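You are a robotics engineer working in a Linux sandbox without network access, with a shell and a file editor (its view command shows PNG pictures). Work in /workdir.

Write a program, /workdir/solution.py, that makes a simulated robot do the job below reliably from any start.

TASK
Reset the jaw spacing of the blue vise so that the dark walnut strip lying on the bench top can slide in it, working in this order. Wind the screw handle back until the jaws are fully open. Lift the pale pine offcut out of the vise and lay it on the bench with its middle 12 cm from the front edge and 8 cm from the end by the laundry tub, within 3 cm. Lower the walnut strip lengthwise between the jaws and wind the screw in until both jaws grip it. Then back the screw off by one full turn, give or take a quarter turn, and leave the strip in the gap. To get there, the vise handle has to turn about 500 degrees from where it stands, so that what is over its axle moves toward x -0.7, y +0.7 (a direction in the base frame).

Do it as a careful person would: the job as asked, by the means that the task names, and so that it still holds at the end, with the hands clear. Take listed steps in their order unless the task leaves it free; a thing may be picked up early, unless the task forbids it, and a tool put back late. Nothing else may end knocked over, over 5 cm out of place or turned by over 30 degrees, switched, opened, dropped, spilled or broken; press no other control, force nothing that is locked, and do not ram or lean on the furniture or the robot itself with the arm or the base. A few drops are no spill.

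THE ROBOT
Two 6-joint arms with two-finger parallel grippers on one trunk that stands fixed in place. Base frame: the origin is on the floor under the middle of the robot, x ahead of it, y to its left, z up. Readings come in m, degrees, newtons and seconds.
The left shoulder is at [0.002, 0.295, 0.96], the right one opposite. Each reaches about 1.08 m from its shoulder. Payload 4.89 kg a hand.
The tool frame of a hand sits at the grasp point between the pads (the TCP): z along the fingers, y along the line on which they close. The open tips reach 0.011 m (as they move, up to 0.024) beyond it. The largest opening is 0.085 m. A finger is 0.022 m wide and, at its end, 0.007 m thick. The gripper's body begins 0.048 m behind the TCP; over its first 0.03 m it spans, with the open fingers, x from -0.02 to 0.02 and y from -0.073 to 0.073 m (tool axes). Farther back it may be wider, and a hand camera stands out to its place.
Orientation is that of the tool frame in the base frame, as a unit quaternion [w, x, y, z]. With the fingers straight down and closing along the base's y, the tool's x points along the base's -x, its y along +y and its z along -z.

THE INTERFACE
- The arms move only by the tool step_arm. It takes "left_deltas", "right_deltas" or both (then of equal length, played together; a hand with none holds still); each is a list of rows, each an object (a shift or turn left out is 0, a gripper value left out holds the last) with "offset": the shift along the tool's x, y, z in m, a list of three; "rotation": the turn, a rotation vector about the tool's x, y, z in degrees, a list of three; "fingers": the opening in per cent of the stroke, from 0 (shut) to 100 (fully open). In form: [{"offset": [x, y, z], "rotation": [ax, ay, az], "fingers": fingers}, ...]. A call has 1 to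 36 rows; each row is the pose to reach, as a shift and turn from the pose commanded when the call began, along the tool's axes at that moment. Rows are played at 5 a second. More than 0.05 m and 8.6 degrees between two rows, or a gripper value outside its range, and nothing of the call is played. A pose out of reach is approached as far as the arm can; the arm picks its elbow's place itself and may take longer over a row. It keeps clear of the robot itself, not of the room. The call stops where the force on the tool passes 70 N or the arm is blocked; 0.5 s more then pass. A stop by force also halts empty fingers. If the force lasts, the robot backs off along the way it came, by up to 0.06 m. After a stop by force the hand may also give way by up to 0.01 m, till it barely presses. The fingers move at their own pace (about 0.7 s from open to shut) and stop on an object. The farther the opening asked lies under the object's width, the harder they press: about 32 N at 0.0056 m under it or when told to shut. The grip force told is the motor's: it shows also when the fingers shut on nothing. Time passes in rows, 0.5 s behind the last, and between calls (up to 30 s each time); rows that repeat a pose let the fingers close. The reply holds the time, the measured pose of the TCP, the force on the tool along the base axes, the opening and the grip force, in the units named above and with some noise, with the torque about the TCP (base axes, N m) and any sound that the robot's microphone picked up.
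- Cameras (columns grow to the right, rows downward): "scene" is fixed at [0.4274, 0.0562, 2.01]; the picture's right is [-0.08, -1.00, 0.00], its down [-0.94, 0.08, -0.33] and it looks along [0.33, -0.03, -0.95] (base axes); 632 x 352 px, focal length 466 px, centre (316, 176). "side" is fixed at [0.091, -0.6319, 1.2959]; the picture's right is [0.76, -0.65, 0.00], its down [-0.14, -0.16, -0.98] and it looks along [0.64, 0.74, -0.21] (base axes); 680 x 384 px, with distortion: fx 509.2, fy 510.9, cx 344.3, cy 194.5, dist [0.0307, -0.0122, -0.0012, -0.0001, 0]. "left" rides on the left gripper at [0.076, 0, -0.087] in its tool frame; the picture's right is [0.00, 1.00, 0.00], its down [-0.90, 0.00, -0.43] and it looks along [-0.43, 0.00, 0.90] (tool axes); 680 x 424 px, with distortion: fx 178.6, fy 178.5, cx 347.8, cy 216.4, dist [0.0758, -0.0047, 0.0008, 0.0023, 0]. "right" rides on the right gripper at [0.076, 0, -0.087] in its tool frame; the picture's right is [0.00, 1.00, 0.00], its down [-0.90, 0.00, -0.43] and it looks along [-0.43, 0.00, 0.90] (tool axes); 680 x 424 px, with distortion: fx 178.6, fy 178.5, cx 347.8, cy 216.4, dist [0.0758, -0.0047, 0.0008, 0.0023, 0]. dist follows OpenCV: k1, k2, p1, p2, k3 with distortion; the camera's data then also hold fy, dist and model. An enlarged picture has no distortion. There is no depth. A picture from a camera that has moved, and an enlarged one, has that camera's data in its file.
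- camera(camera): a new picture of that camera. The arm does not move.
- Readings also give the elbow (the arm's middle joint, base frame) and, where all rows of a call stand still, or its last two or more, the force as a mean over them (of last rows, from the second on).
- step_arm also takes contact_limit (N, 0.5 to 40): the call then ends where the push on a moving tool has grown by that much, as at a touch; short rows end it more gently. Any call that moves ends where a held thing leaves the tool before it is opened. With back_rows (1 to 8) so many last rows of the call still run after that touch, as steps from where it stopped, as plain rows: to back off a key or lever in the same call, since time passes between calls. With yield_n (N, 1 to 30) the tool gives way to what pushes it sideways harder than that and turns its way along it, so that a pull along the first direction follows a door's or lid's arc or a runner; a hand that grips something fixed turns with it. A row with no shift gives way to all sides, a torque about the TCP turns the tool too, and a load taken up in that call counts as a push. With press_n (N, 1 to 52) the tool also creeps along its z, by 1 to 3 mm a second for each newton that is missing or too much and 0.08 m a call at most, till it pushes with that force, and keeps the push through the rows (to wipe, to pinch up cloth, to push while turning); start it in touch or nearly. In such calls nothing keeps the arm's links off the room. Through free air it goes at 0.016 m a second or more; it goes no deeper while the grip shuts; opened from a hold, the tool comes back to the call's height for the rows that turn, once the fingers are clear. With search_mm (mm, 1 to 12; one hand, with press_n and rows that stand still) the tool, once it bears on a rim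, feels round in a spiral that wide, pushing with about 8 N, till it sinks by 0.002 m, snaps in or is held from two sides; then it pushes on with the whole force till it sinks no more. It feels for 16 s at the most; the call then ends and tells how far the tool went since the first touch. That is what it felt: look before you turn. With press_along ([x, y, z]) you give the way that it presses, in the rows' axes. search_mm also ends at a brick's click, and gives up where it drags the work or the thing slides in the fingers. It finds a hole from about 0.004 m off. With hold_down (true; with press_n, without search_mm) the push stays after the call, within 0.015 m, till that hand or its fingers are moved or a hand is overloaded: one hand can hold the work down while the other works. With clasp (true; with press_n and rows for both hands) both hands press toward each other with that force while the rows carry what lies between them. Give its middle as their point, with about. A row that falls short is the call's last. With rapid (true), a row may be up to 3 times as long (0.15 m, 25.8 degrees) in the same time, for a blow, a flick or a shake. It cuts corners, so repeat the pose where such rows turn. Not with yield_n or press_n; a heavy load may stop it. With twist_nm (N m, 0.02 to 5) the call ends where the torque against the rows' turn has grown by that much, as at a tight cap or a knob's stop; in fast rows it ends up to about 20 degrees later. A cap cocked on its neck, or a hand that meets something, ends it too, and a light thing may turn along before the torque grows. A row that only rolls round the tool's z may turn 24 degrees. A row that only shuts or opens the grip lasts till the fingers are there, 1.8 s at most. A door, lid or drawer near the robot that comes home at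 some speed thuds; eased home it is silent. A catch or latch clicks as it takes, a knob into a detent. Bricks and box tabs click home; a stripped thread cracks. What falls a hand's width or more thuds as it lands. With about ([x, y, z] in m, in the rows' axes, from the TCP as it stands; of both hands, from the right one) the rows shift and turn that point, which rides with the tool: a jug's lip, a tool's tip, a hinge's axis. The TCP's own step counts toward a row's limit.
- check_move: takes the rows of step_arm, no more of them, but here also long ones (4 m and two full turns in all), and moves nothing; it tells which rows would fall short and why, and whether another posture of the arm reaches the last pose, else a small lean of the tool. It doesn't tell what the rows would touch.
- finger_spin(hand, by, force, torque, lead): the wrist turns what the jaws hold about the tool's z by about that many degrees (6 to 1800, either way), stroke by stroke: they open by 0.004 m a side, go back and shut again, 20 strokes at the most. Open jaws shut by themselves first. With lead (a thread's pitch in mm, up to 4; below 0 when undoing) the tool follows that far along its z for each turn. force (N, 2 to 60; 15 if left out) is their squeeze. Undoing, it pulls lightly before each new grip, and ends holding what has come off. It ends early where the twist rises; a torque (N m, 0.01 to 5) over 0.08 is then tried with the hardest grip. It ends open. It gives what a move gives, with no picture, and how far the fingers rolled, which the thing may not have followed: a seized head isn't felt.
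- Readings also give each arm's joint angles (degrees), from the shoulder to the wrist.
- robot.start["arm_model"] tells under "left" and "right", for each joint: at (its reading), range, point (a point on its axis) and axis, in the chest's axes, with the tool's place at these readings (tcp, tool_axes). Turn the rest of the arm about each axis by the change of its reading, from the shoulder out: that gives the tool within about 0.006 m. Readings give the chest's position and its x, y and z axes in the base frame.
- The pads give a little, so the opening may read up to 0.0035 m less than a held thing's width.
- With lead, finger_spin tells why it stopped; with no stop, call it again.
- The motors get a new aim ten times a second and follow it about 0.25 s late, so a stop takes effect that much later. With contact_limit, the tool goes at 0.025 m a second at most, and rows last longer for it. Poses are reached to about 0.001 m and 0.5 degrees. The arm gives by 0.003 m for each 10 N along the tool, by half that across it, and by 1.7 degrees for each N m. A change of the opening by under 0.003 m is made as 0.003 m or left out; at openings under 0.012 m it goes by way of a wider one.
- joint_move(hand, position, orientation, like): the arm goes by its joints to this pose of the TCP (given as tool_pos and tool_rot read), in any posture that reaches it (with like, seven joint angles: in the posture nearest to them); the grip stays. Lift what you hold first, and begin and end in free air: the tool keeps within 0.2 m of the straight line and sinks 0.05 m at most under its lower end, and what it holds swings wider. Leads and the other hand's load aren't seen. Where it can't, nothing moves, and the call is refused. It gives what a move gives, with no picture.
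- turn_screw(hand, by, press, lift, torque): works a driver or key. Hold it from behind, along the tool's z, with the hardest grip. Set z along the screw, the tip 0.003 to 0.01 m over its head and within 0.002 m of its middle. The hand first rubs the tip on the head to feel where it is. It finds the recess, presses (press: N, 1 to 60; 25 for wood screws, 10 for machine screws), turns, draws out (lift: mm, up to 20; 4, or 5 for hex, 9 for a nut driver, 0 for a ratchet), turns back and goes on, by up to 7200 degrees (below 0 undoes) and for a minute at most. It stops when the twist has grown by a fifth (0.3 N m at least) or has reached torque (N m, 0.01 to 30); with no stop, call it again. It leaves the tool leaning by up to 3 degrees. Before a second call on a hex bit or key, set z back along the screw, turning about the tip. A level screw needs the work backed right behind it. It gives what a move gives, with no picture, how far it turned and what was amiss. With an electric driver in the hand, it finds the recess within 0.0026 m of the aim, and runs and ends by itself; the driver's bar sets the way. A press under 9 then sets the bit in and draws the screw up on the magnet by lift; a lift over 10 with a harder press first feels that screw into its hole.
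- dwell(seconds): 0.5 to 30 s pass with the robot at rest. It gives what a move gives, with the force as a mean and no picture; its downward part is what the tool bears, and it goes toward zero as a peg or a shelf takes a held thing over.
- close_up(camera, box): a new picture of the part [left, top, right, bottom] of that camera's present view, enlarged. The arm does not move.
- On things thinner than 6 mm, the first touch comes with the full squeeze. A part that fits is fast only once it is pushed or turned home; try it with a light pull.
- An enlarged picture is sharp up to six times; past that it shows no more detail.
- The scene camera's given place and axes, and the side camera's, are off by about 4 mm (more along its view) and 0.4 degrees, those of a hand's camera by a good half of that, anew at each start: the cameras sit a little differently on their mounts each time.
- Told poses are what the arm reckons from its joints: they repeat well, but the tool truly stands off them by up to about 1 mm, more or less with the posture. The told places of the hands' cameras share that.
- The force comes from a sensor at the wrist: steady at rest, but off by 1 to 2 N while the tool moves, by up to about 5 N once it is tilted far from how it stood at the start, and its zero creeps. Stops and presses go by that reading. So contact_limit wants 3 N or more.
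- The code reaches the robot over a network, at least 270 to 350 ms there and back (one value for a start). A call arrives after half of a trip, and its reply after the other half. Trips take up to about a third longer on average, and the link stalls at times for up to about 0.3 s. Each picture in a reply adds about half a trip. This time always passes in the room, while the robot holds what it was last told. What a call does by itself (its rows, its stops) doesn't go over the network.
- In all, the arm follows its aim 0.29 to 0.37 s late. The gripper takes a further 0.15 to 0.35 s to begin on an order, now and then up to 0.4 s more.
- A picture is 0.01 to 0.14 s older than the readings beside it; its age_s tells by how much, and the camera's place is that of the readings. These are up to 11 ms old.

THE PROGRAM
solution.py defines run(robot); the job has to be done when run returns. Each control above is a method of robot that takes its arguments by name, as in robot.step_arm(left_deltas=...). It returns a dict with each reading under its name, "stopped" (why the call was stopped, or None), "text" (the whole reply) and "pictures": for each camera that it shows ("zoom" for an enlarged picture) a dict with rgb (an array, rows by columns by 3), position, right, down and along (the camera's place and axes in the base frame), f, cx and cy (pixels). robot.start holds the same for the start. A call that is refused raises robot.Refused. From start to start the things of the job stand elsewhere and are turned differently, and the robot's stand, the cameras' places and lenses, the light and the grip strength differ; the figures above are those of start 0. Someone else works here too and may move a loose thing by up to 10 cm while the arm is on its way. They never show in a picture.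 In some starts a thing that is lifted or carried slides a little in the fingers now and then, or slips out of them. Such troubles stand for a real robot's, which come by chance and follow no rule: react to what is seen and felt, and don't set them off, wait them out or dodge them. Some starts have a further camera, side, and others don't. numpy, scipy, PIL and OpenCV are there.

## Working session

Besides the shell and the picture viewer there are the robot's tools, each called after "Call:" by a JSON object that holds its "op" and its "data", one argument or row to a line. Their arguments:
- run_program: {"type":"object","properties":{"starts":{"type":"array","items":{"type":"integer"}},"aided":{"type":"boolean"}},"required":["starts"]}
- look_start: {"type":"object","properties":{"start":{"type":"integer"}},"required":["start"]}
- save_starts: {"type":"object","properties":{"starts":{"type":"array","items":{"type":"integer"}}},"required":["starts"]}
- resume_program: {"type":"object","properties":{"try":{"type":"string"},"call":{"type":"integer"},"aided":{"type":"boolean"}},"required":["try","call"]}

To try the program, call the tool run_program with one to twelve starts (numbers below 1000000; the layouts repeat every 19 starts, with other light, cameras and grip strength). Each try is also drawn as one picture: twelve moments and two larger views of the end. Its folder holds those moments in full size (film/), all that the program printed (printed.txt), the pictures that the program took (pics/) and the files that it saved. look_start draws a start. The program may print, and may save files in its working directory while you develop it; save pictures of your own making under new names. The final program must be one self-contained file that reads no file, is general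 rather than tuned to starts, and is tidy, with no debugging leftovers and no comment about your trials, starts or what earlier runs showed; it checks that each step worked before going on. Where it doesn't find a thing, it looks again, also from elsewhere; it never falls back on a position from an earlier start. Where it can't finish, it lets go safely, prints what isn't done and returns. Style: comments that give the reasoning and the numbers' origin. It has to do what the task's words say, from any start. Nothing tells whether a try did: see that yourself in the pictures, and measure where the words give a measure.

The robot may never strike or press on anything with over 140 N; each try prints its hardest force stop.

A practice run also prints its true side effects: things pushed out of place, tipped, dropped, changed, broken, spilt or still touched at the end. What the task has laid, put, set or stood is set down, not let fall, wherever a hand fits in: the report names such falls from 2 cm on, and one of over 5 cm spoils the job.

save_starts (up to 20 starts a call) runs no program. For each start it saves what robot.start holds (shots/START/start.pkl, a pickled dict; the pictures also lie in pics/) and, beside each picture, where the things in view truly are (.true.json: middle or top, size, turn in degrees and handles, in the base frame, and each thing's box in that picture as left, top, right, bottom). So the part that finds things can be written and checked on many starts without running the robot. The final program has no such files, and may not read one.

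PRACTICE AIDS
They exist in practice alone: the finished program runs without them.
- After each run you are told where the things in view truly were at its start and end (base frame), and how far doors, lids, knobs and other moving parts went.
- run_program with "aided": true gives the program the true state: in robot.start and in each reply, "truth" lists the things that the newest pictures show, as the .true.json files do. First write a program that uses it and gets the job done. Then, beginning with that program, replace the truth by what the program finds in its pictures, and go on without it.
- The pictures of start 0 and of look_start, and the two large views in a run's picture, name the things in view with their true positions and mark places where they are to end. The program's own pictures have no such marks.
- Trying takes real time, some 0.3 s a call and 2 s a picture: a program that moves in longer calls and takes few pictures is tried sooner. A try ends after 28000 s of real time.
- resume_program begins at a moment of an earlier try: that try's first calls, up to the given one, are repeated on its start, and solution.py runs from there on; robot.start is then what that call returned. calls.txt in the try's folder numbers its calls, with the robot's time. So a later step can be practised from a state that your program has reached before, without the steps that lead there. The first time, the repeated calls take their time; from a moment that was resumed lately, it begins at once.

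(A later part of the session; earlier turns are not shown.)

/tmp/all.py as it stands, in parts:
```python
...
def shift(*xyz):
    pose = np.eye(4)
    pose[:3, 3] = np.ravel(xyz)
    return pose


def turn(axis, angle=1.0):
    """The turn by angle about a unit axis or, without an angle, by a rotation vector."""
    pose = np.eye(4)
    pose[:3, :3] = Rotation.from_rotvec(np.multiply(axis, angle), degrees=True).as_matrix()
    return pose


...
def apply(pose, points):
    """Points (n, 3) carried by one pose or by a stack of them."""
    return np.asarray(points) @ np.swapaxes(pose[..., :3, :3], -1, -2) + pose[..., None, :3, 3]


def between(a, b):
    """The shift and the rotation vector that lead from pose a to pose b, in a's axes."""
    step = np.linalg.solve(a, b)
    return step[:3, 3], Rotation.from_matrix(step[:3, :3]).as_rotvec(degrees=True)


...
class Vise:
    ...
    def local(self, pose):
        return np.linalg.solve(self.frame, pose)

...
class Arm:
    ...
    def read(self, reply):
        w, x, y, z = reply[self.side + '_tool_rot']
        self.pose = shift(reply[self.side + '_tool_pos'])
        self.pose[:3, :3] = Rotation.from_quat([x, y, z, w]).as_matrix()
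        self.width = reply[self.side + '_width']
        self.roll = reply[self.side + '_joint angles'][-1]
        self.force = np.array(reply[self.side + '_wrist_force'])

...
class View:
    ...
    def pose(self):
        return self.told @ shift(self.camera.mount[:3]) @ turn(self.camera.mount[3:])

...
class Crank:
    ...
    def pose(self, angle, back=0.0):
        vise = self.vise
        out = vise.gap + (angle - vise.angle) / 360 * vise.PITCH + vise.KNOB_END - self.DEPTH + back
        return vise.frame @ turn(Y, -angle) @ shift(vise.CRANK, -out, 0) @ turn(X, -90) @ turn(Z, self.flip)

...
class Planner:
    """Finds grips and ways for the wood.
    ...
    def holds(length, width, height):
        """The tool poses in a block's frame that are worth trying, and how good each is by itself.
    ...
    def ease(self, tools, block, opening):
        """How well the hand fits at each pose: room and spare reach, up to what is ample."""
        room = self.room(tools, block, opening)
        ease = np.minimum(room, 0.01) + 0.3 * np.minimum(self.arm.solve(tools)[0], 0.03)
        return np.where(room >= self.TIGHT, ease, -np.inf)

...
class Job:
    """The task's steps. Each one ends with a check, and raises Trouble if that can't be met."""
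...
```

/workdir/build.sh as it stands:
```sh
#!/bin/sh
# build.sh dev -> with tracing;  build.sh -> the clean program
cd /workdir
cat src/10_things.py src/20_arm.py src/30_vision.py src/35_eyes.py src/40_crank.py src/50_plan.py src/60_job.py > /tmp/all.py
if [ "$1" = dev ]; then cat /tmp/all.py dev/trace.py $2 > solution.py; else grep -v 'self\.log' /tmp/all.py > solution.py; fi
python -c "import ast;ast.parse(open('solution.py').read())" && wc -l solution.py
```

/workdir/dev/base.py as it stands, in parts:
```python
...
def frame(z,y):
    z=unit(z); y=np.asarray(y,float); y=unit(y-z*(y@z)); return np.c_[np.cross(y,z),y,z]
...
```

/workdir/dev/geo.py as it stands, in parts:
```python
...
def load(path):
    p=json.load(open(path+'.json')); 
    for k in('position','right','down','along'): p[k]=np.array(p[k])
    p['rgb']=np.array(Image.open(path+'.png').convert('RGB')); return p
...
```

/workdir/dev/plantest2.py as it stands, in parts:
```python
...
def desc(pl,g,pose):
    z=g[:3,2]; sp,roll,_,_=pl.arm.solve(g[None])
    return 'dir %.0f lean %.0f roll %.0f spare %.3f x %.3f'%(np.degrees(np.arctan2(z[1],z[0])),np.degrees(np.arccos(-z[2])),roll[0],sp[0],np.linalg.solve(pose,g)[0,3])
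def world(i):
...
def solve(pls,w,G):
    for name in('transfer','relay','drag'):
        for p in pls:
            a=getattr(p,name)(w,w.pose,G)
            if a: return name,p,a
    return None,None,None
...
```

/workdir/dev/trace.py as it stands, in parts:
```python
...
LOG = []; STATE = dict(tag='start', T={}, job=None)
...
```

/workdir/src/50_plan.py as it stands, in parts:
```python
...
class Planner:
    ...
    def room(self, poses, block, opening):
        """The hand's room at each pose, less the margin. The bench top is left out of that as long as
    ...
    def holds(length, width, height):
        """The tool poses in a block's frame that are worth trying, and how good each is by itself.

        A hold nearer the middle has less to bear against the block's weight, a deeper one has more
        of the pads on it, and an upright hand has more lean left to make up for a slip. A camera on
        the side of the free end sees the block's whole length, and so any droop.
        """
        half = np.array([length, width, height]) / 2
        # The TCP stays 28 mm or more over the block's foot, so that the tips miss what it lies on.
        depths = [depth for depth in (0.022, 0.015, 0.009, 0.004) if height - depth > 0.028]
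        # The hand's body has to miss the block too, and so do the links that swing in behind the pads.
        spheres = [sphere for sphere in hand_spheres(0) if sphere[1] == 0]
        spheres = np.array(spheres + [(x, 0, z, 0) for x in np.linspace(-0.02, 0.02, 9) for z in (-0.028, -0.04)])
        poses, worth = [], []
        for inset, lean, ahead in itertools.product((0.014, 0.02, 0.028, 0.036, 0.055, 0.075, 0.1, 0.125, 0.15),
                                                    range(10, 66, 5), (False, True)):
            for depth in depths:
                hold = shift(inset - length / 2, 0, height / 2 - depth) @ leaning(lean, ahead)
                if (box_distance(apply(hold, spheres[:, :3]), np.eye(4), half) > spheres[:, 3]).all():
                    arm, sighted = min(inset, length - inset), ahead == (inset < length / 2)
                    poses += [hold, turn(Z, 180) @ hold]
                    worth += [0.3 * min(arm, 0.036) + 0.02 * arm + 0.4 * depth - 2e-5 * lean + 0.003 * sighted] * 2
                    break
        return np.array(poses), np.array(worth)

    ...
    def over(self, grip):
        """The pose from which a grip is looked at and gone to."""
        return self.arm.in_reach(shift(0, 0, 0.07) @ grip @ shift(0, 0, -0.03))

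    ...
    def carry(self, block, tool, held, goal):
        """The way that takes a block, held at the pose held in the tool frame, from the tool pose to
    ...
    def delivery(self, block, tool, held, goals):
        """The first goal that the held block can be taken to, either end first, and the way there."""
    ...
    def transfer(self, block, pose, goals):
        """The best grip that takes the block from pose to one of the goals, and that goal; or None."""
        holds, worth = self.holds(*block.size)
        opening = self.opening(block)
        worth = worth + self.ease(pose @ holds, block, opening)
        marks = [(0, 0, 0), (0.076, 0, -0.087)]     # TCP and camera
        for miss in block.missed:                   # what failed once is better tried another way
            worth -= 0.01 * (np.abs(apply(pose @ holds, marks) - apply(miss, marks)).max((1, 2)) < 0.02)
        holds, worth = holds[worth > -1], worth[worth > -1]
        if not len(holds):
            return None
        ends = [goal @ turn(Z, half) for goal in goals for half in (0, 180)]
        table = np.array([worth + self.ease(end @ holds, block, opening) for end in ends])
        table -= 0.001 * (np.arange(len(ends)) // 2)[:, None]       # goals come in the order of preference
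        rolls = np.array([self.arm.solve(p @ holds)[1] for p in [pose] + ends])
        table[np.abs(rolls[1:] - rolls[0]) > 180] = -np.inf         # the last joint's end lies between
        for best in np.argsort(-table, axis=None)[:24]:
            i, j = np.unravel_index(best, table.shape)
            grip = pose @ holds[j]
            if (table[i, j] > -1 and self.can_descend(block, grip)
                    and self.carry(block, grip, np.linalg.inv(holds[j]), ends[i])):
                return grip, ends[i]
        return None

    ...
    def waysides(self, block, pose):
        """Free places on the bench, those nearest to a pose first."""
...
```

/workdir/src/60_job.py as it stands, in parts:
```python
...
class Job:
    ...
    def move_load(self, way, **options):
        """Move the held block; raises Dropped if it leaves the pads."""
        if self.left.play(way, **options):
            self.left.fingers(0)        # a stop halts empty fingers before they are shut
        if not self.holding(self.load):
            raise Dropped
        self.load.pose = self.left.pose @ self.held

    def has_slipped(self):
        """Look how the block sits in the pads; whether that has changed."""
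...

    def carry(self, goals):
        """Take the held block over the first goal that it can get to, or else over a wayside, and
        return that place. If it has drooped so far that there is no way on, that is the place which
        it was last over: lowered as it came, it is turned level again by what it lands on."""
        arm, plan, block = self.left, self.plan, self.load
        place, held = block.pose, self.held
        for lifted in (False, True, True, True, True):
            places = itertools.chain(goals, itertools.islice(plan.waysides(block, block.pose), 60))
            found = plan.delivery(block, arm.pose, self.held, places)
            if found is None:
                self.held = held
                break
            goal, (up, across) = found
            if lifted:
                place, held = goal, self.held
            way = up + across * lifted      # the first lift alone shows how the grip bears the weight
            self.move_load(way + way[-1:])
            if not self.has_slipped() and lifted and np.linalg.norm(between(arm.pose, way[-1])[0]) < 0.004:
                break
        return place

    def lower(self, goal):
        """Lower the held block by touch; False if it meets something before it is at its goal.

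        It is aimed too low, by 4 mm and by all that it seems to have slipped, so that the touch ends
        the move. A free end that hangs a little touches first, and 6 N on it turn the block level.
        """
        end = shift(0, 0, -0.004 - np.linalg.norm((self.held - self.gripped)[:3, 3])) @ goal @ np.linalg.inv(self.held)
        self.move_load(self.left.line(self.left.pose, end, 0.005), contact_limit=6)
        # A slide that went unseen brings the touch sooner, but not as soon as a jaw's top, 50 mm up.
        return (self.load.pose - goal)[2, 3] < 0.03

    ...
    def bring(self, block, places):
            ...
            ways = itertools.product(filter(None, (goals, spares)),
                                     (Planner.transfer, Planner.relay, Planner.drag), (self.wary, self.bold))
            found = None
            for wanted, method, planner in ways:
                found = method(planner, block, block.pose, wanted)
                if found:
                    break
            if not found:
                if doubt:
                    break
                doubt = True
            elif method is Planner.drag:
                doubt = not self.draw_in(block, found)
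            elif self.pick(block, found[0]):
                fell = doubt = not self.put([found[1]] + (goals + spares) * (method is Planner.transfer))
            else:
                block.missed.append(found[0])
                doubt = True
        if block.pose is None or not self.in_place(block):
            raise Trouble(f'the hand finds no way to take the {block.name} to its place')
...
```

```bash
cd /workdir && python - <<'EOF'
p='src/50_plan.py'; s=open(p).read()
s=s.replace("""        for miss in block.missed:                   # what failed once is better tried another way
            worth -= 0.01 * (np.abs(apply(pose @ holds, marks) - apply(miss, marks)).max((1, 2)) < 0.02)
""","""        for miss in block.missed:                   # what failed once is tried another way
            worth[np.abs(apply(pose @ holds, marks) - apply(miss, marks)).max((1, 2)) < 0.02] = -np.inf
""")
open(p,'w').write(s)
p='src/60_job.py'; s=open(p).read()
s=s.replace("""                if doubt:
                    break
                doubt = True
""","""                if doubt and not block.missed:
                    break
                doubt, block.missed = True, []
""")
old=s[s.index("    def carry(self, goals):"):s.index("    def lower(self, goal):")]
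new='''    def carry(self, goals):
        """Take the held block over the first goal that it can get to, or else over a wayside, and
        return that place. With no way on, it is the place that the block was last over.

        A droop seen there is made up for only once, since a weak grip lets the block sag anew each
        time it is levelled. What is left of it is undone by the support that it is lowered onto.
        """
        arm, plan, block = self.left, self.plan, self.load
        place, held = block.pose, self.held
        for lifted in (False, True, True):
            places = itertools.chain(goals, itertools.islice(plan.waysides(block, block.pose), 60))
            found = plan.delivery(block, arm.pose, self.held, places)
            if found is None:
                break
            goal, (up, across) = found
            if lifted:
                place, held = goal, self.held
            way = up + across * lifted      # the first lift alone shows how the grip bears the weight
            self.move_load(way + way[-1:])
            if not self.has_slipped() and lifted and np.linalg.norm(between(arm.pose, way[-1])[0]) < 0.004:
                break
        self.held = held
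        return place

'''
s=s.replace(old,new)
open(p,'w').write(s)
EOF
cat > solution.py <<'EOF'
def run(robot):
    r = robot.step_arm(left_deltas=[{'fingers': 0}] * 8, right_deltas=[{'fingers': 0}] * 8)
    print('grip', r['left_grip_force'], r['right_grip_force'])
EOF
```

```text
(no output)
```

Call:
{"op": "run_program", "data": {
  "starts": [300,305,306,307,308,309,200,201,202,203,204,205],
  "aided": true
}}

```text
start 300: the program ran to its end; ended at 4 s after 1 calls; force stops 0; side effects: none; picture: runs/038_start300/film.png
truly, at the start (base frame, m): vise handle middle [0.813, -0.161, 0.96], turned to 499.8 degrees (shut 0.0, open 2820.0); pine offcut middle [0.887, -0.103, 1.03], turned 135.0 degrees; machine bench front top [1.86, -0.969, 0.9], turned 135.0 degrees; walnut offcut middle [1.041, 0.161, 0.919], turned 91.0 degrees
truly, at the end (base frame, m): vise handle middle [0.813, -0.161, 0.96], turned to 499.8 degrees (shut 0.0, open 2820.0); pine offcut middle [0.887, -0.103, 1.03], turned 135.0 degrees; machine bench front top [1.86, -0.969, 0.9], turned 135.0 degrees; walnut offcut middle [1.041, 0.161, 0.919], turned 91.0 degrees
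truly, parts that move: vise handle turns from 0 (shut) to 2820 (open) degrees: 499.8 at the start, 499.8 to 499.8 on the way, 499.8 at the end
grip 17.7 16.2

start 305: the program ran to its end; ended at 4 s after 1 calls; force stops 0; side effects: none; picture: runs/038_start305/film.png
truly, at the start (base frame, m): vise handle middle [0.813, -0.161, 0.96], turned to 499.8 degrees (shut 0.0, open 2820.0); pine offcut middle [0.887, -0.103, 1.03], turned 135.0 degrees; walnut offcut middle [1.059, 0.185, 0.919], turned 10.0 degrees
truly, at the end (base frame, m): vise handle middle [0.813, -0.161, 0.96], turned to 499.8 degrees (shut 0.0, open 2820.0); pine offcut middle [0.887, -0.103, 1.03], turned 135.0 degrees; walnut offcut middle [1.059, 0.185, 0.919], turned 10.0 degrees
truly, parts that move: vise handle turns from 0 (shut) to 2820 (open) degrees: 499.8 at the start, 499.8 to 499.8 on the way, 499.8 at the end
grip 23.5 20.7

start 306: the program ran to its end; ended at 4 s after 1 calls; force stops 0; side effects: none; picture: runs/038_start306/film.png
truly, at the start (base frame, m): vise handle middle [0.813, -0.161, 0.96], turned to 499.8 degrees (shut 0.0, open 2820.0); pine offcut middle [0.887, -0.103, 1.03], turned 135.0 degrees; machine bench front top [1.86, -0.969, 0.9], turned 135.0 degrees; walnut offcut middle [1.027, 0.104, 0.919], turned 135.0 degrees
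truly, at the end (base frame, m): vise handle middle [0.813, -0.161, 0.96], turned to 499.8 degrees (shut 0.0, open 2820.0); pine offcut middle [0.887, -0.103, 1.03], turned 135.0 degrees; machine bench front top [1.86, -0.969, 0.9], turned 135.0 degrees; walnut offcut middle [1.027, 0.104, 0.919], turned 135.0 degrees
truly, parts that move: vise handle turns from 0 (shut) to 2820 (open) degrees: 499.8 at the start, 499.8 to 499.8 on the way, 499.8 at the end
grip 18.6 18.4

start 307: the program ran to its end; ended at 3 s after 1 calls; force stops 0; side effects: none; picture: runs/038_start307/film.png
truly, at the start (base frame, m): vise handle middle [0.813, -0.161, 0.96], turned to 499.8 degrees (shut 0.0, open 2820.0); pine offcut middle [0.887, -0.103, 1.03], turned 135.0 degrees; walnut offcut middle [1.054, 0.197, 0.919], turned -26.0 degrees
truly, at the end (base frame, m): vise handle middle [0.813, -0.161, 0.96], turned to 499.8 degrees (shut 0.0, open 2820.0); pine offcut middle [0.887, -0.103, 1.03], turned 135.0 degrees; walnut offcut middle [1.054, 0.197, 0.919], turned -26.0 degrees
truly, parts that move: vise handle turns from 0 (shut) to 2820 (open) degrees: 499.8 at the start, 499.8 to 499.8 on the way, 499.8 at the end
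grip 26.7 26.8

start 308: the program ran to its end; ended at 4 s after 1 calls; force stops 0; side effects: none; picture: runs/038_start308/film.png
truly, at the start (base frame, m): vise handle middle [0.813, -0.161, 0.96], turned to 499.8 degrees (shut 0.0, open 2820.0); pine offcut middle [0.887, -0.103, 1.03], turned 135.0 degrees; walnut offcut middle [1.084, 0.166, 0.919], turned -113.0 degrees
truly, at the end (base frame, m): vise handle middle [0.813, -0.161, 0.96], turned to 499.8 degrees (shut 0.0, open 2820.0); pine offcut middle [0.887, -0.103, 1.03], turned 135.0 degrees; walnut offcut middle [1.084, 0.166, 0.919], turned -113.0 degrees
truly, parts that move: vise handle turns from 0 (shut) to 2820 (open) degrees: 499.8 at the start, 499.8 to 499.8 on the way, 499.8 at the end
grip 16.7 15.7

start 309: the program ran to its end; ended at 4 s after 1 calls; force stops 0; side effects: none; picture: runs/038_start309/film.png
truly, at the start (base frame, m): vise handle middle [0.813, -0.161, 0.96], turned to 499.8 degrees (shut 0.0, open 2820.0); pine offcut middle [0.887, -0.103, 1.03], turned 135.0 degrees; machine bench front top [1.86, -0.969, 0.9], turned 135.0 degrees; walnut offcut middle [1.034, 0.209, 0.919], turned -129.0 degrees
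truly, at the end (base frame, m): vise handle middle [0.813, -0.161, 0.96], turned to 499.8 degrees (shut 0.0, open 2820.0); pine offcut middle [0.887, -0.103, 1.03], turned 135.0 degrees; machine bench front top [1.86, -0.969, 0.9], turned 135.0 degrees; walnut offcut middle [1.034, 0.209, 0.919], turned -129.0 degrees
truly, parts that move: vise handle turns from 0 (shut) to 2820 (open) degrees: 499.8 at the start, 499.8 to 499.8 on the way, 499.8 at the end
grip 16.8 15.5

start 200: the program ran to its end; ended at 3 s after 1 calls; force stops 0; side effects: none; picture: runs/038_start200/film.png
truly, at the start (base frame, m): vise handle middle [0.813, -0.161, 0.96], turned to 499.8 degrees (shut 0.0, open 2820.0); pine offcut middle [0.887, -0.103, 1.03], turned 135.0 degrees; walnut offcut middle [1.081, 0.197, 0.919], turned 18.0 degrees
truly, at the end (base frame, m): vise handle middle [0.813, -0.161, 0.96], turned to 499.8 degrees (shut 0.0, open 2820.0); pine offcut middle [0.887, -0.103, 1.03], turned 135.0 degrees; walnut offcut middle [1.081, 0.197, 0.919], turned 18.0 degrees
truly, parts that move: vise handle turns from 0 (shut) to 2820 (open) degrees: 499.8 at the start, 499.8 to 499.8 on the way, 499.8 at the end
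grip 28.2 28.6

start 201: the program ran to its end; ended at 4 s after 1 calls; force stops 0; side effects: none; picture: runs/038_start201/film.png
truly, at the start (base frame, m): vise handle middle [0.813, -0.161, 0.96], turned to 499.8 degrees (shut 0.0, open 2820.0); pine offcut middle [0.887, -0.103, 1.03], turned 135.0 degrees; machine bench front top [1.86, -0.969, 0.9], turned 135.0 degrees; walnut offcut middle [1.073, 0.207, 0.919], turned 137.0 degrees
truly, at the end (base frame, m): vise handle middle [0.813, -0.161, 0.96], turned to 499.8 degrees (shut 0.0, open 2820.0); pine offcut middle [0.887, -0.103, 1.03], turned 135.0 degrees; walnut offcut middle [1.073, 0.207, 0.919], turned 137.0 degrees
truly, parts that move: vise handle turns from 0 (shut) to 2820 (open) degrees: 499.8 at the start, 499.8 to 499.8 on the way, 499.8 at the end
grip 21.3 21.0

start 202: the program ran to its end; ended at 4 s after 1 calls; force stops 0; side effects: none; picture: runs/038_start202/film.png
truly, at the start (base frame, m): vise handle middle [0.813, -0.161, 0.96], turned to 499.8 degrees (shut 0.0, open 2820.0); pine offcut middle [0.887, -0.103, 1.03], turned 135.0 degrees; machine bench front top [1.86, -0.969, 0.9], turned 135.0 degrees; walnut offcut middle [1.022, 0.216, 0.919], turned 0.0 degrees
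truly, at the end (base frame, m): vise handle middle [0.813, -0.161, 0.96], turned to 499.8 degrees (shut 0.0, open 2820.0); pine offcut middle [0.887, -0.103, 1.03], turned 135.0 degrees; machine bench front top [1.86, -0.969, 0.9], turned 135.0 degrees; walnut offcut middle [1.022, 0.216, 0.919], turned 0.0 degrees
truly, parts that move: vise handle turns from 0 (shut) to 2820 (open) degrees: 499.8 at the start, 499.8 to 499.8 on the way, 499.8 at the end
grip 29.9 27.1

start 203: the program ran to its end; ended at 4 s after 1 calls; force stops 0; side effects: none; picture: runs/038_start203/film.png
truly, at the start (base frame, m): vise handle middle [0.813, -0.161, 0.96], turned to 499.8 degrees (shut 0.0, open 2820.0); pine offcut middle [0.892, -0.108, 1.03], turned 135.0 degrees; machine bench front top [1.86, -0.969, 0.9], turned 135.0 degrees; walnut offcut middle [1.048, 0.137, 0.919], turned -65.0 degrees
truly, at the end (base frame, m): vise handle middle [0.813, -0.161, 0.96], turned to 499.8 degrees (shut 0.0, open 2820.0); pine offcut middle [0.892, -0.108, 1.03], turned 135.0 degrees; machine bench front top [1.86, -0.969, 0.9], turned 135.0 degrees; walnut offcut middle [1.048, 0.137, 0.919], turned -65.0 degrees
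truly, parts that move: vise handle turns from 0 (shut) to 2820 (open) degrees: 499.8 at the start, 499.8 to 499.8 on the way, 499.8 at the end
grip 17.6 16.5

start 204: the program ran to its end; ended at 4 s after 1 calls; force stops 0; side effects: none; picture: runs/038_start204/film.png
truly, at the start (base frame, m): vise handle middle [0.848, -0.196, 0.96], turned to 499.8 degrees (shut 0.0, open 2820.0); pine offcut middle [0.922, -0.139, 1.03], turned 135.0 degrees; machine bench front top [1.895, -1.004, 0.9], turned 135.0 degrees; walnut offcut middle [1.052, 0.122, 0.919], turned -37.0 degrees
truly, at the end (base frame, m): vise handle middle [0.848, -0.196, 0.96], turned to 499.8 degrees (shut 0.0, open 2820.0); pine offcut middle [0.922, -0.139, 1.03], turned 135.0 degrees; machine bench front top [1.895, -1.004, 0.9], turned 135.0 degrees; walnut offcut middle [1.052, 0.122, 0.919], turned -37.0 degrees
truly, parts that move: vise handle turns from 0 (shut) to 2820 (open) degrees: 499.8 at the start, 499.8 to 499.8 on the way, 499.8 at the end
grip 35.6 32.6

start 205: the program ran to its end; ended at 4 s after 1 calls; force stops 0; side effects: none; picture: runs/038_start205/film.png
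truly, at the start (base frame, m): vise handle middle [0.813, -0.161, 0.96], turned to 499.8 degrees (shut 0.0, open 2820.0); pine offcut middle [0.887, -0.103, 1.03], turned 135.0 degrees; machine bench front top [1.86, -0.969, 0.9], turned 135.0 degrees; walnut offcut middle [1.041, 0.161, 0.919], turned 91.0 degrees
truly, at the end (base frame, m): vise handle middle [0.813, -0.161, 0.96], turned to 499.8 degrees (shut 0.0, open 2820.0); pine offcut middle [0.887, -0.103, 1.03], turned 135.0 degrees; machine bench front top [1.86, -0.969, 0.9], turned 135.0 degrees; walnut offcut middle [1.041, 0.161, 0.919], turned 91.0 degrees
truly, parts that move: vise handle turns from 0 (shut) to 2820 (open) degrees: 499.8 at the start, 499.8 to 499.8 on the way, 499.8 at the end
grip 27.1 24.2
```

```bash
cd /workdir && cat > dev/u19.py <<'EOF'
exec(open('/workdir/dev/plantest2.py').read().split("if __name__")[0])
for i in range(19):
    arm,vise,pine,w,pls,G=world(i); goal=pine.pose
    T={x['name']:x for x in json.load(open(f'/workdir/shots/{i}/pics/000_scene.true.json'))['things']}
    pine.pose=shift(T['pine offcut']['centre'])@turn(Z,T['pine offcut']['yaw'])
    l=vise.local(pine.pose); pine.pose=vise.frame@shift(l[0,3],-0.028,0.06)
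    for p in pls:
        a=p.transfer(pine,pine.pose,[goal])
        if a: print(i,'x %.3f'%l[0,3],p.margin,desc(p,a[0],pine.pose),'z %.3f'%np.linalg.solve(pine.pose,a[0])[2,3],'room %.4f'%(p.room([a[0]],pine,0.062)[0]+p.margin)); break
    else: print(i,None)
EOF
python dev/u19.py; python - <<'EOF'
p='/workdir/src/50_plan.py'; s=open(p).read()
s=s.replace("""                    worth += [0.3 * min(arm, 0.036) + 0.02 * arm + 0.4 * depth - 2e-5 * lean + 0.003 * sighted] * 2
""","""                    relief = (min(arm, 0.036) + 0.07 * arm) * length * width * height / 0.0009     # grows with the weight
                    worth += [relief + 0.4 * depth - 2e-5 * lean + 0.003 * sighted] * 2
""")
open(p,'w').write(s)
EOF
python dev/u19.py
```

```text
0 x 0.000 0.003 dir -45 lean 15 roll 157 spare 0.042 x -0.090 z 0.008 room 0.0188
1 x 0.000 0.003 dir -45 lean 15 roll 157 spare 0.042 x -0.090 z 0.008 room 0.0188
2 x 0.000 0.003 dir -45 lean 15 roll 157 spare 0.041 x -0.090 z 0.008 room 0.0188
3 x 0.000 0.003 dir -45 lean 15 roll 157 spare 0.042 x -0.090 z 0.008 room 0.0188
4 x 0.000 0.003 dir -45 lean 15 roll 157 spare 0.042 x -0.090 z 0.008 room 0.0188
5 x 0.000 0.003 dir -45 lean 15 roll 157 spare 0.042 x -0.090 z 0.008 room 0.0188
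6 x 0.000 0.003 dir -45 lean 15 roll 157 spare 0.042 x -0.090 z 0.008 room 0.0188
7 x 0.000 0.003 dir -45 lean 15 roll 157 spare 0.041 x -0.090 z 0.008 room 0.0188
8 x 0.000 0.003 dir -45 lean 15 roll 157 spare 0.042 x -0.090 z 0.008 room 0.0188
9 x 0.000 0.003 dir -45 lean 15 roll 157 spare 0.042 x -0.090 z 0.008 room 0.0188
10 x 0.000 0.003 dir -45 lean 15 roll 157 spare 0.042 x -0.090 z 0.008 room 0.0188
11 x 0.000 0.003 dir -45 lean 15 roll 157 spare 0.042 x -0.090 z 0.008 room 0.0188
12 x 0.000 0.003 dir -45 lean 15 roll 157 spare 0.042 x -0.090 z 0.008 room 0.0188
13 x 0.007 0.003 dir -45 lean 15 roll 157 spare 0.035 x -0.090 z 0.008 room 0.0117
14 x 0.001 0.003 dir -45 lean 25 roll 159 spare 0.038 x -0.090 z 0.008 room 0.0157
15 x 0.000 0.003 dir -45 lean 15 roll 157 spare 0.042 x -0.090 z 0.008 room 0.0188
16 x 0.000 0.003 dir -45 lean 15 roll 157 spare 0.042 x -0.090 z 0.008 room 0.0188
17 x 0.000 0.003 dir -45 lean 15 roll 157 spare 0.042 x -0.090 z 0.008 room 0.0188
18 x 0.000 0.003 dir -45 lean 15 roll 157 spare 0.041 x -0.090 z 0.008 room 0.0188
0 x 0.000 0.003 dir -45 lean 15 roll 157 spare 0.042 x -0.090 z 0.008 room 0.0188
1 x 0.000 0.003 dir -45 lean 15 roll 157 spare 0.042 x -0.090 z 0.008 room 0.0188
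2 x 0.000 0.003 dir -45 lean 15 roll 157 spare 0.041 x -0.090 z 0.008 room 0.0188
3 x 0.000 0.003 dir -45 lean 15 roll 157 spare 0.042 x -0.090 z 0.008 room 0.0188
4 x 0.000 0.003 dir -45 lean 15 roll 157 spare 0.042 x -0.090 z 0.008 room 0.0188
5 x 0.000 0.003 dir -45 lean 15 roll 157 spare 0.042 x -0.090 z 0.008 room 0.0188
6 x 0.000 0.003 dir -45 lean 15 roll 157 spare 0.042 x -0.090 z 0.008 room 0.0188
7 x 0.000 0.003 dir -45 lean 15 roll 157 spare 0.041 x -0.090 z 0.008 room 0.0188
8 x 0.000 0.003 dir -45 lean 15 roll 157 spare 0.042 x -0.090 z 0.008 room 0.0188
9 x 0.000 0.003 dir -45 lean 15 roll 157 spare 0.042 x -0.090 z 0.008 room 0.0188
10 x 0.000 0.003 dir -45 lean 15 roll 157 spare 0.042 x -0.090 z 0.008 room 0.0188
11 x 0.000 0.003 dir -45 lean 15 roll 157 spare 0.042 x -0.090 z 0.008 room 0.0188
12 x 0.000 0.003 dir -45 lean 15 roll 157 spare 0.042 x -0.090 z 0.008 room 0.0188
13 x 0.007 0.003 dir -45 lean 15 roll 157 spare 0.035 x -0.090 z 0.008 room 0.0117
14 x 0.001 0.003 dir -45 lean 25 roll 159 spare 0.038 x -0.090 z 0.008 room 0.0157
15 x 0.000 0.003 dir -45 lean 15 roll 157 spare 0.042 x -0.090 z 0.008 room 0.0188
16 x 0.000 0.003 dir -45 lean 15 roll 157 spare 0.042 x -0.090 z 0.008 room 0.0188
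17 x 0.000 0.003 dir -45 lean 15 roll 157 spare 0.042 x -0.090 z 0.008 room 0.0188
18 x 0.000 0.003 dir -45 lean 15 roll 157 spare 0.041 x -0.090 z 0.008 room 0.0188
```

```bash
cd /workdir && cat > dev/u20.py <<'EOF'
exec(open('/workdir/dev/plantest2.py').read().split("if __name__")[0])
arm,vise,pine,w,pls,G=world(0); goal=pine.pose; pine.pose=vise.frame@shift(0,-0.028,0.06); p=pls[0]
H,W=p.holds(*pine.size); e=p.ease(pine.pose@H,pine,0.062); e2=np.max([p.ease(goal@turn(Z,a)@H,pine,0.062) for a in (0,180)],axis=0)
for j in np.argsort(-(W+e+e2))[:14]:
    print(desc(p,pine.pose@H[j],pine.pose),'z %.3f'%H[j][2,3],'worth %.4f ease %.4f %.4f room %.4f'%(W[j],e[j],e2[j],p.room([pine.pose@H[j]],pine,0.062)[0]+0.003))
EOF
python dev/u20.py
```

```text
dir -45 lean 15 roll 157 spare 0.042 x -0.090 z 0.008 worth 0.0234 ease 0.0190 0.0190 room 0.0188
dir -45 lean 20 roll 157 spare 0.063 x -0.090 z 0.008 worth 0.0233 ease 0.0190 0.0190 room 0.0176
dir -45 lean 25 roll 157 spare 0.084 x -0.090 z 0.008 worth 0.0232 ease 0.0190 0.0190 room 0.0164
dir -45 lean 15 roll 157 spare 0.032 x -0.082 z 0.015 worth 0.0254 ease 0.0168 0.0190 room 0.0108
dir -45 lean 35 roll 158 spare 0.123 x -0.090 z 0.008 worth 0.0230 ease 0.0190 0.0190 room 0.0144
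dir -45 lean 10 roll 157 spare 0.013 x -0.082 z 0.008 worth 0.0283 ease 0.0129 0.0190 room 0.0121
dir -45 lean 20 roll 157 spare 0.053 x -0.082 z 0.015 worth 0.0253 ease 0.0156 0.0190 room 0.0096
dir -45 lean 55 roll 163 spare 0.180 x -0.090 z 0.008 worth 0.0226 ease 0.0180 0.0190 room 0.0120
dir -45 lean 60 roll 165 spare 0.188 x -0.090 z 0.008 worth 0.0225 ease 0.0177 0.0190 room 0.0117
dir -45 lean 65 roll 167 spare 0.194 x -0.090 z 0.008 worth 0.0224 ease 0.0175 0.0190 room 0.0115
dir -45 lean 25 roll 157 spare 0.074 x -0.082 z 0.015 worth 0.0252 ease 0.0144 0.0190 room 0.0084
dir -45 lean 10 roll 157 spare 0.020 x -0.090 z 0.008 worth 0.0235 ease 0.0160 0.0190 room 0.0201
dir -45 lean 15 roll -23 spare 0.042 x -0.090 z 0.008 worth 0.0204 ease 0.0190 0.0190 room 0.0188
dir -45 lean 30 roll 158 spare 0.102 x -0.090 z 0.015 worth 0.0203 ease 0.0190 0.0190 room 0.0154
```

```bash
cd /workdir && python - <<'EOF'
p='/workdir/src/50_plan.py'; s=open(p).read()
s=s.replace("""                    relief = (min(arm, 0.036) + 0.07 * arm) * length * width * height / 0.0009     # grows with the weight
""","""                    relief = litres * (min(arm, 0.036) + 0.07 * arm)
""")
s=s.replace("""        half = np.array([length, width, height]) / 2
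        # The TCP""","""        half, litres = np.array([length, width, height]) / 2, 1000 * length * width * height
        # The TCP""")
s=s.replace("for depth in (0.022, 0.015, 0.009, 0.004)","for depth in (0.02, 0.015, 0.009, 0.004)")
open(p,'w').write(s)
EOF
python dev/u19.py | awk 'NR<3 || NR==14 || NR==15'; sed -n '/def holds/,/return np.array(poses)/p' src/50_plan.py; cat dev/inject.py
```

```text
0 x 0.000 0.003 dir -45 lean 15 roll 157 spare 0.034 x -0.082 z 0.010 room 0.0108
1 x 0.000 0.003 dir -45 lean 15 roll 157 spare 0.034 x -0.082 z 0.010 room 0.0108
13 x 0.007 0.003 dir -45 lean 15 roll 157 spare 0.035 x -0.090 z 0.010 room 0.0117
14 x 0.001 0.003 dir -45 lean 30 roll 159 spare 0.057 x -0.090 z 0.010 room 0.0147
    def holds(length, width, height):
        """The tool poses in a block's frame that are worth trying, and how good each is by itself.

        A hold nearer the middle has less to bear against the block's weight, a deeper one has more
        of the pads on it, and an upright hand has more lean left to make up for a slip. A camera on
        the side of the free end sees the block's whole length, and so any droop.
        """
        half, litres = np.array([length, width, height]) / 2, 1000 * length * width * height
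        # The TCP stays 28 mm or more over the block's foot, so that the tips miss what it lies on.
        depths = [depth for depth in (0.02, 0.015, 0.009, 0.004) if height - depth > 0.028]
        # The hand's body has to miss the block too, and so do the links that swing in behind the pads.
        spheres = [sphere for sphere in hand_spheres(0) if sphere[1] == 0]
        spheres = np.array(spheres + [(x, 0, z, 0) for x in np.linspace(-0.02, 0.02, 9) for z in (-0.028, -0.04)])
        poses, worth = [], []
        for inset, lean, ahead in itertools.product((0.014, 0.02, 0.028, 0.036, 0.055, 0.075, 0.1, 0.125, 0.15),
                                                    range(10, 66, 5), (False, True)):
            for depth in depths:
                hold = shift(inset - length / 2, 0, height / 2 - depth) @ leaning(lean, ahead)
                if (box_distance(apply(hold, spheres[:, :3]), np.eye(4), half) > spheres[:, 3]).all():
                    arm, sighted = min(inset, length - inset), ahead == (inset < length / 2)
                    poses += [hold, turn(Z, 180) @ hold]
                    relief = litres * (min(arm, 0.036) + 0.07 * arm)
                    worth += [relief + 0.4 * depth - 2e-5 * lean + 0.003 * sighted] * 2
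                    break
        return np.array(poses), np.array(worth)


# ================= fault injection
FAULTS = {'pine': 1, 'walnut': 1}
_RNG = []
_move_load = Job.move_load
import sys as _sys
def _faulty(self, way, **options):
    if not _RNG: _RNG.append(np.random.default_rng(LOG[0]['sum'] % 100000))
    f = _sys._getframe(1)
    pine = self.load.colour == 'pine'
    if f.f_code.co_name == 'carry' and f.f_locals['lifted'] != pine and len(way) > 5 and FAULTS[self.load.colour] > 0:
        FAULTS[self.load.colour] -= 1
        frac = _RNG[0].uniform(*{'pine': (0.6, 1.0), 'walnut': (0.4, 1.0)}[self.load.colour])
        _move_load(self, way[:max(int(frac * len(way)), 1)])
        print(' INJECT drop at %.2f' % frac, _where(Block('', '', (0, 0, 0)), self.load.pose))
        self.left.fingers(0.05); self.left.fingers(0)
        return _move_load(self, [self.left.pose])
    return _move_load(self, way, **options)
Job.move_load = _faulty
Job.clamp = Job.back_off = Job.review = lambda self: None
```

```bash
cd /workdir && cat > dev/inject2.py <<'EOF'

# ================= fault injection: poor first holds
_holds = Planner.holds
POOR = {0.22: 1, 0.2: 1}
def _poor(length, width, height):
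    P, W = _holds(length, width, height)
    if POOR[length] > 0:
        keep = np.abs(np.abs(P[:, 0, 3]) - (length / 2 - 0.014)) < 1e-6
        P, W = P[keep].copy(), W[keep]
        P[:, 2, 3] = height / 2 - (0.006 if length == 0.22 else 0.0)
    return P, W
Planner.holds = staticmethod(_poor)
_put = Job.put
def _put2(self, goals):
    POOR[self.load.size[0]] -= 1
    return _put(self, goals)
Job.put = _put2
_delivery = Planner.delivery
CALLS = []
def _del2(self, block, *a):
    CALLS.append(block.colour)
    r = _delivery(self, block, *a)
    if LOG[0]['sum'] % 2 and CALLS.count(block.colour) == 2:
        print(' INJECT no delivery'); return None
    if r is None: print(' NO DELIVERY')
    return r
Planner.delivery = _del2
Job.clamp = Job.back_off = Job.review = lambda self: None
EOF
./build.sh dev dev/inject2.py
```

```text
1828 solution.py
```

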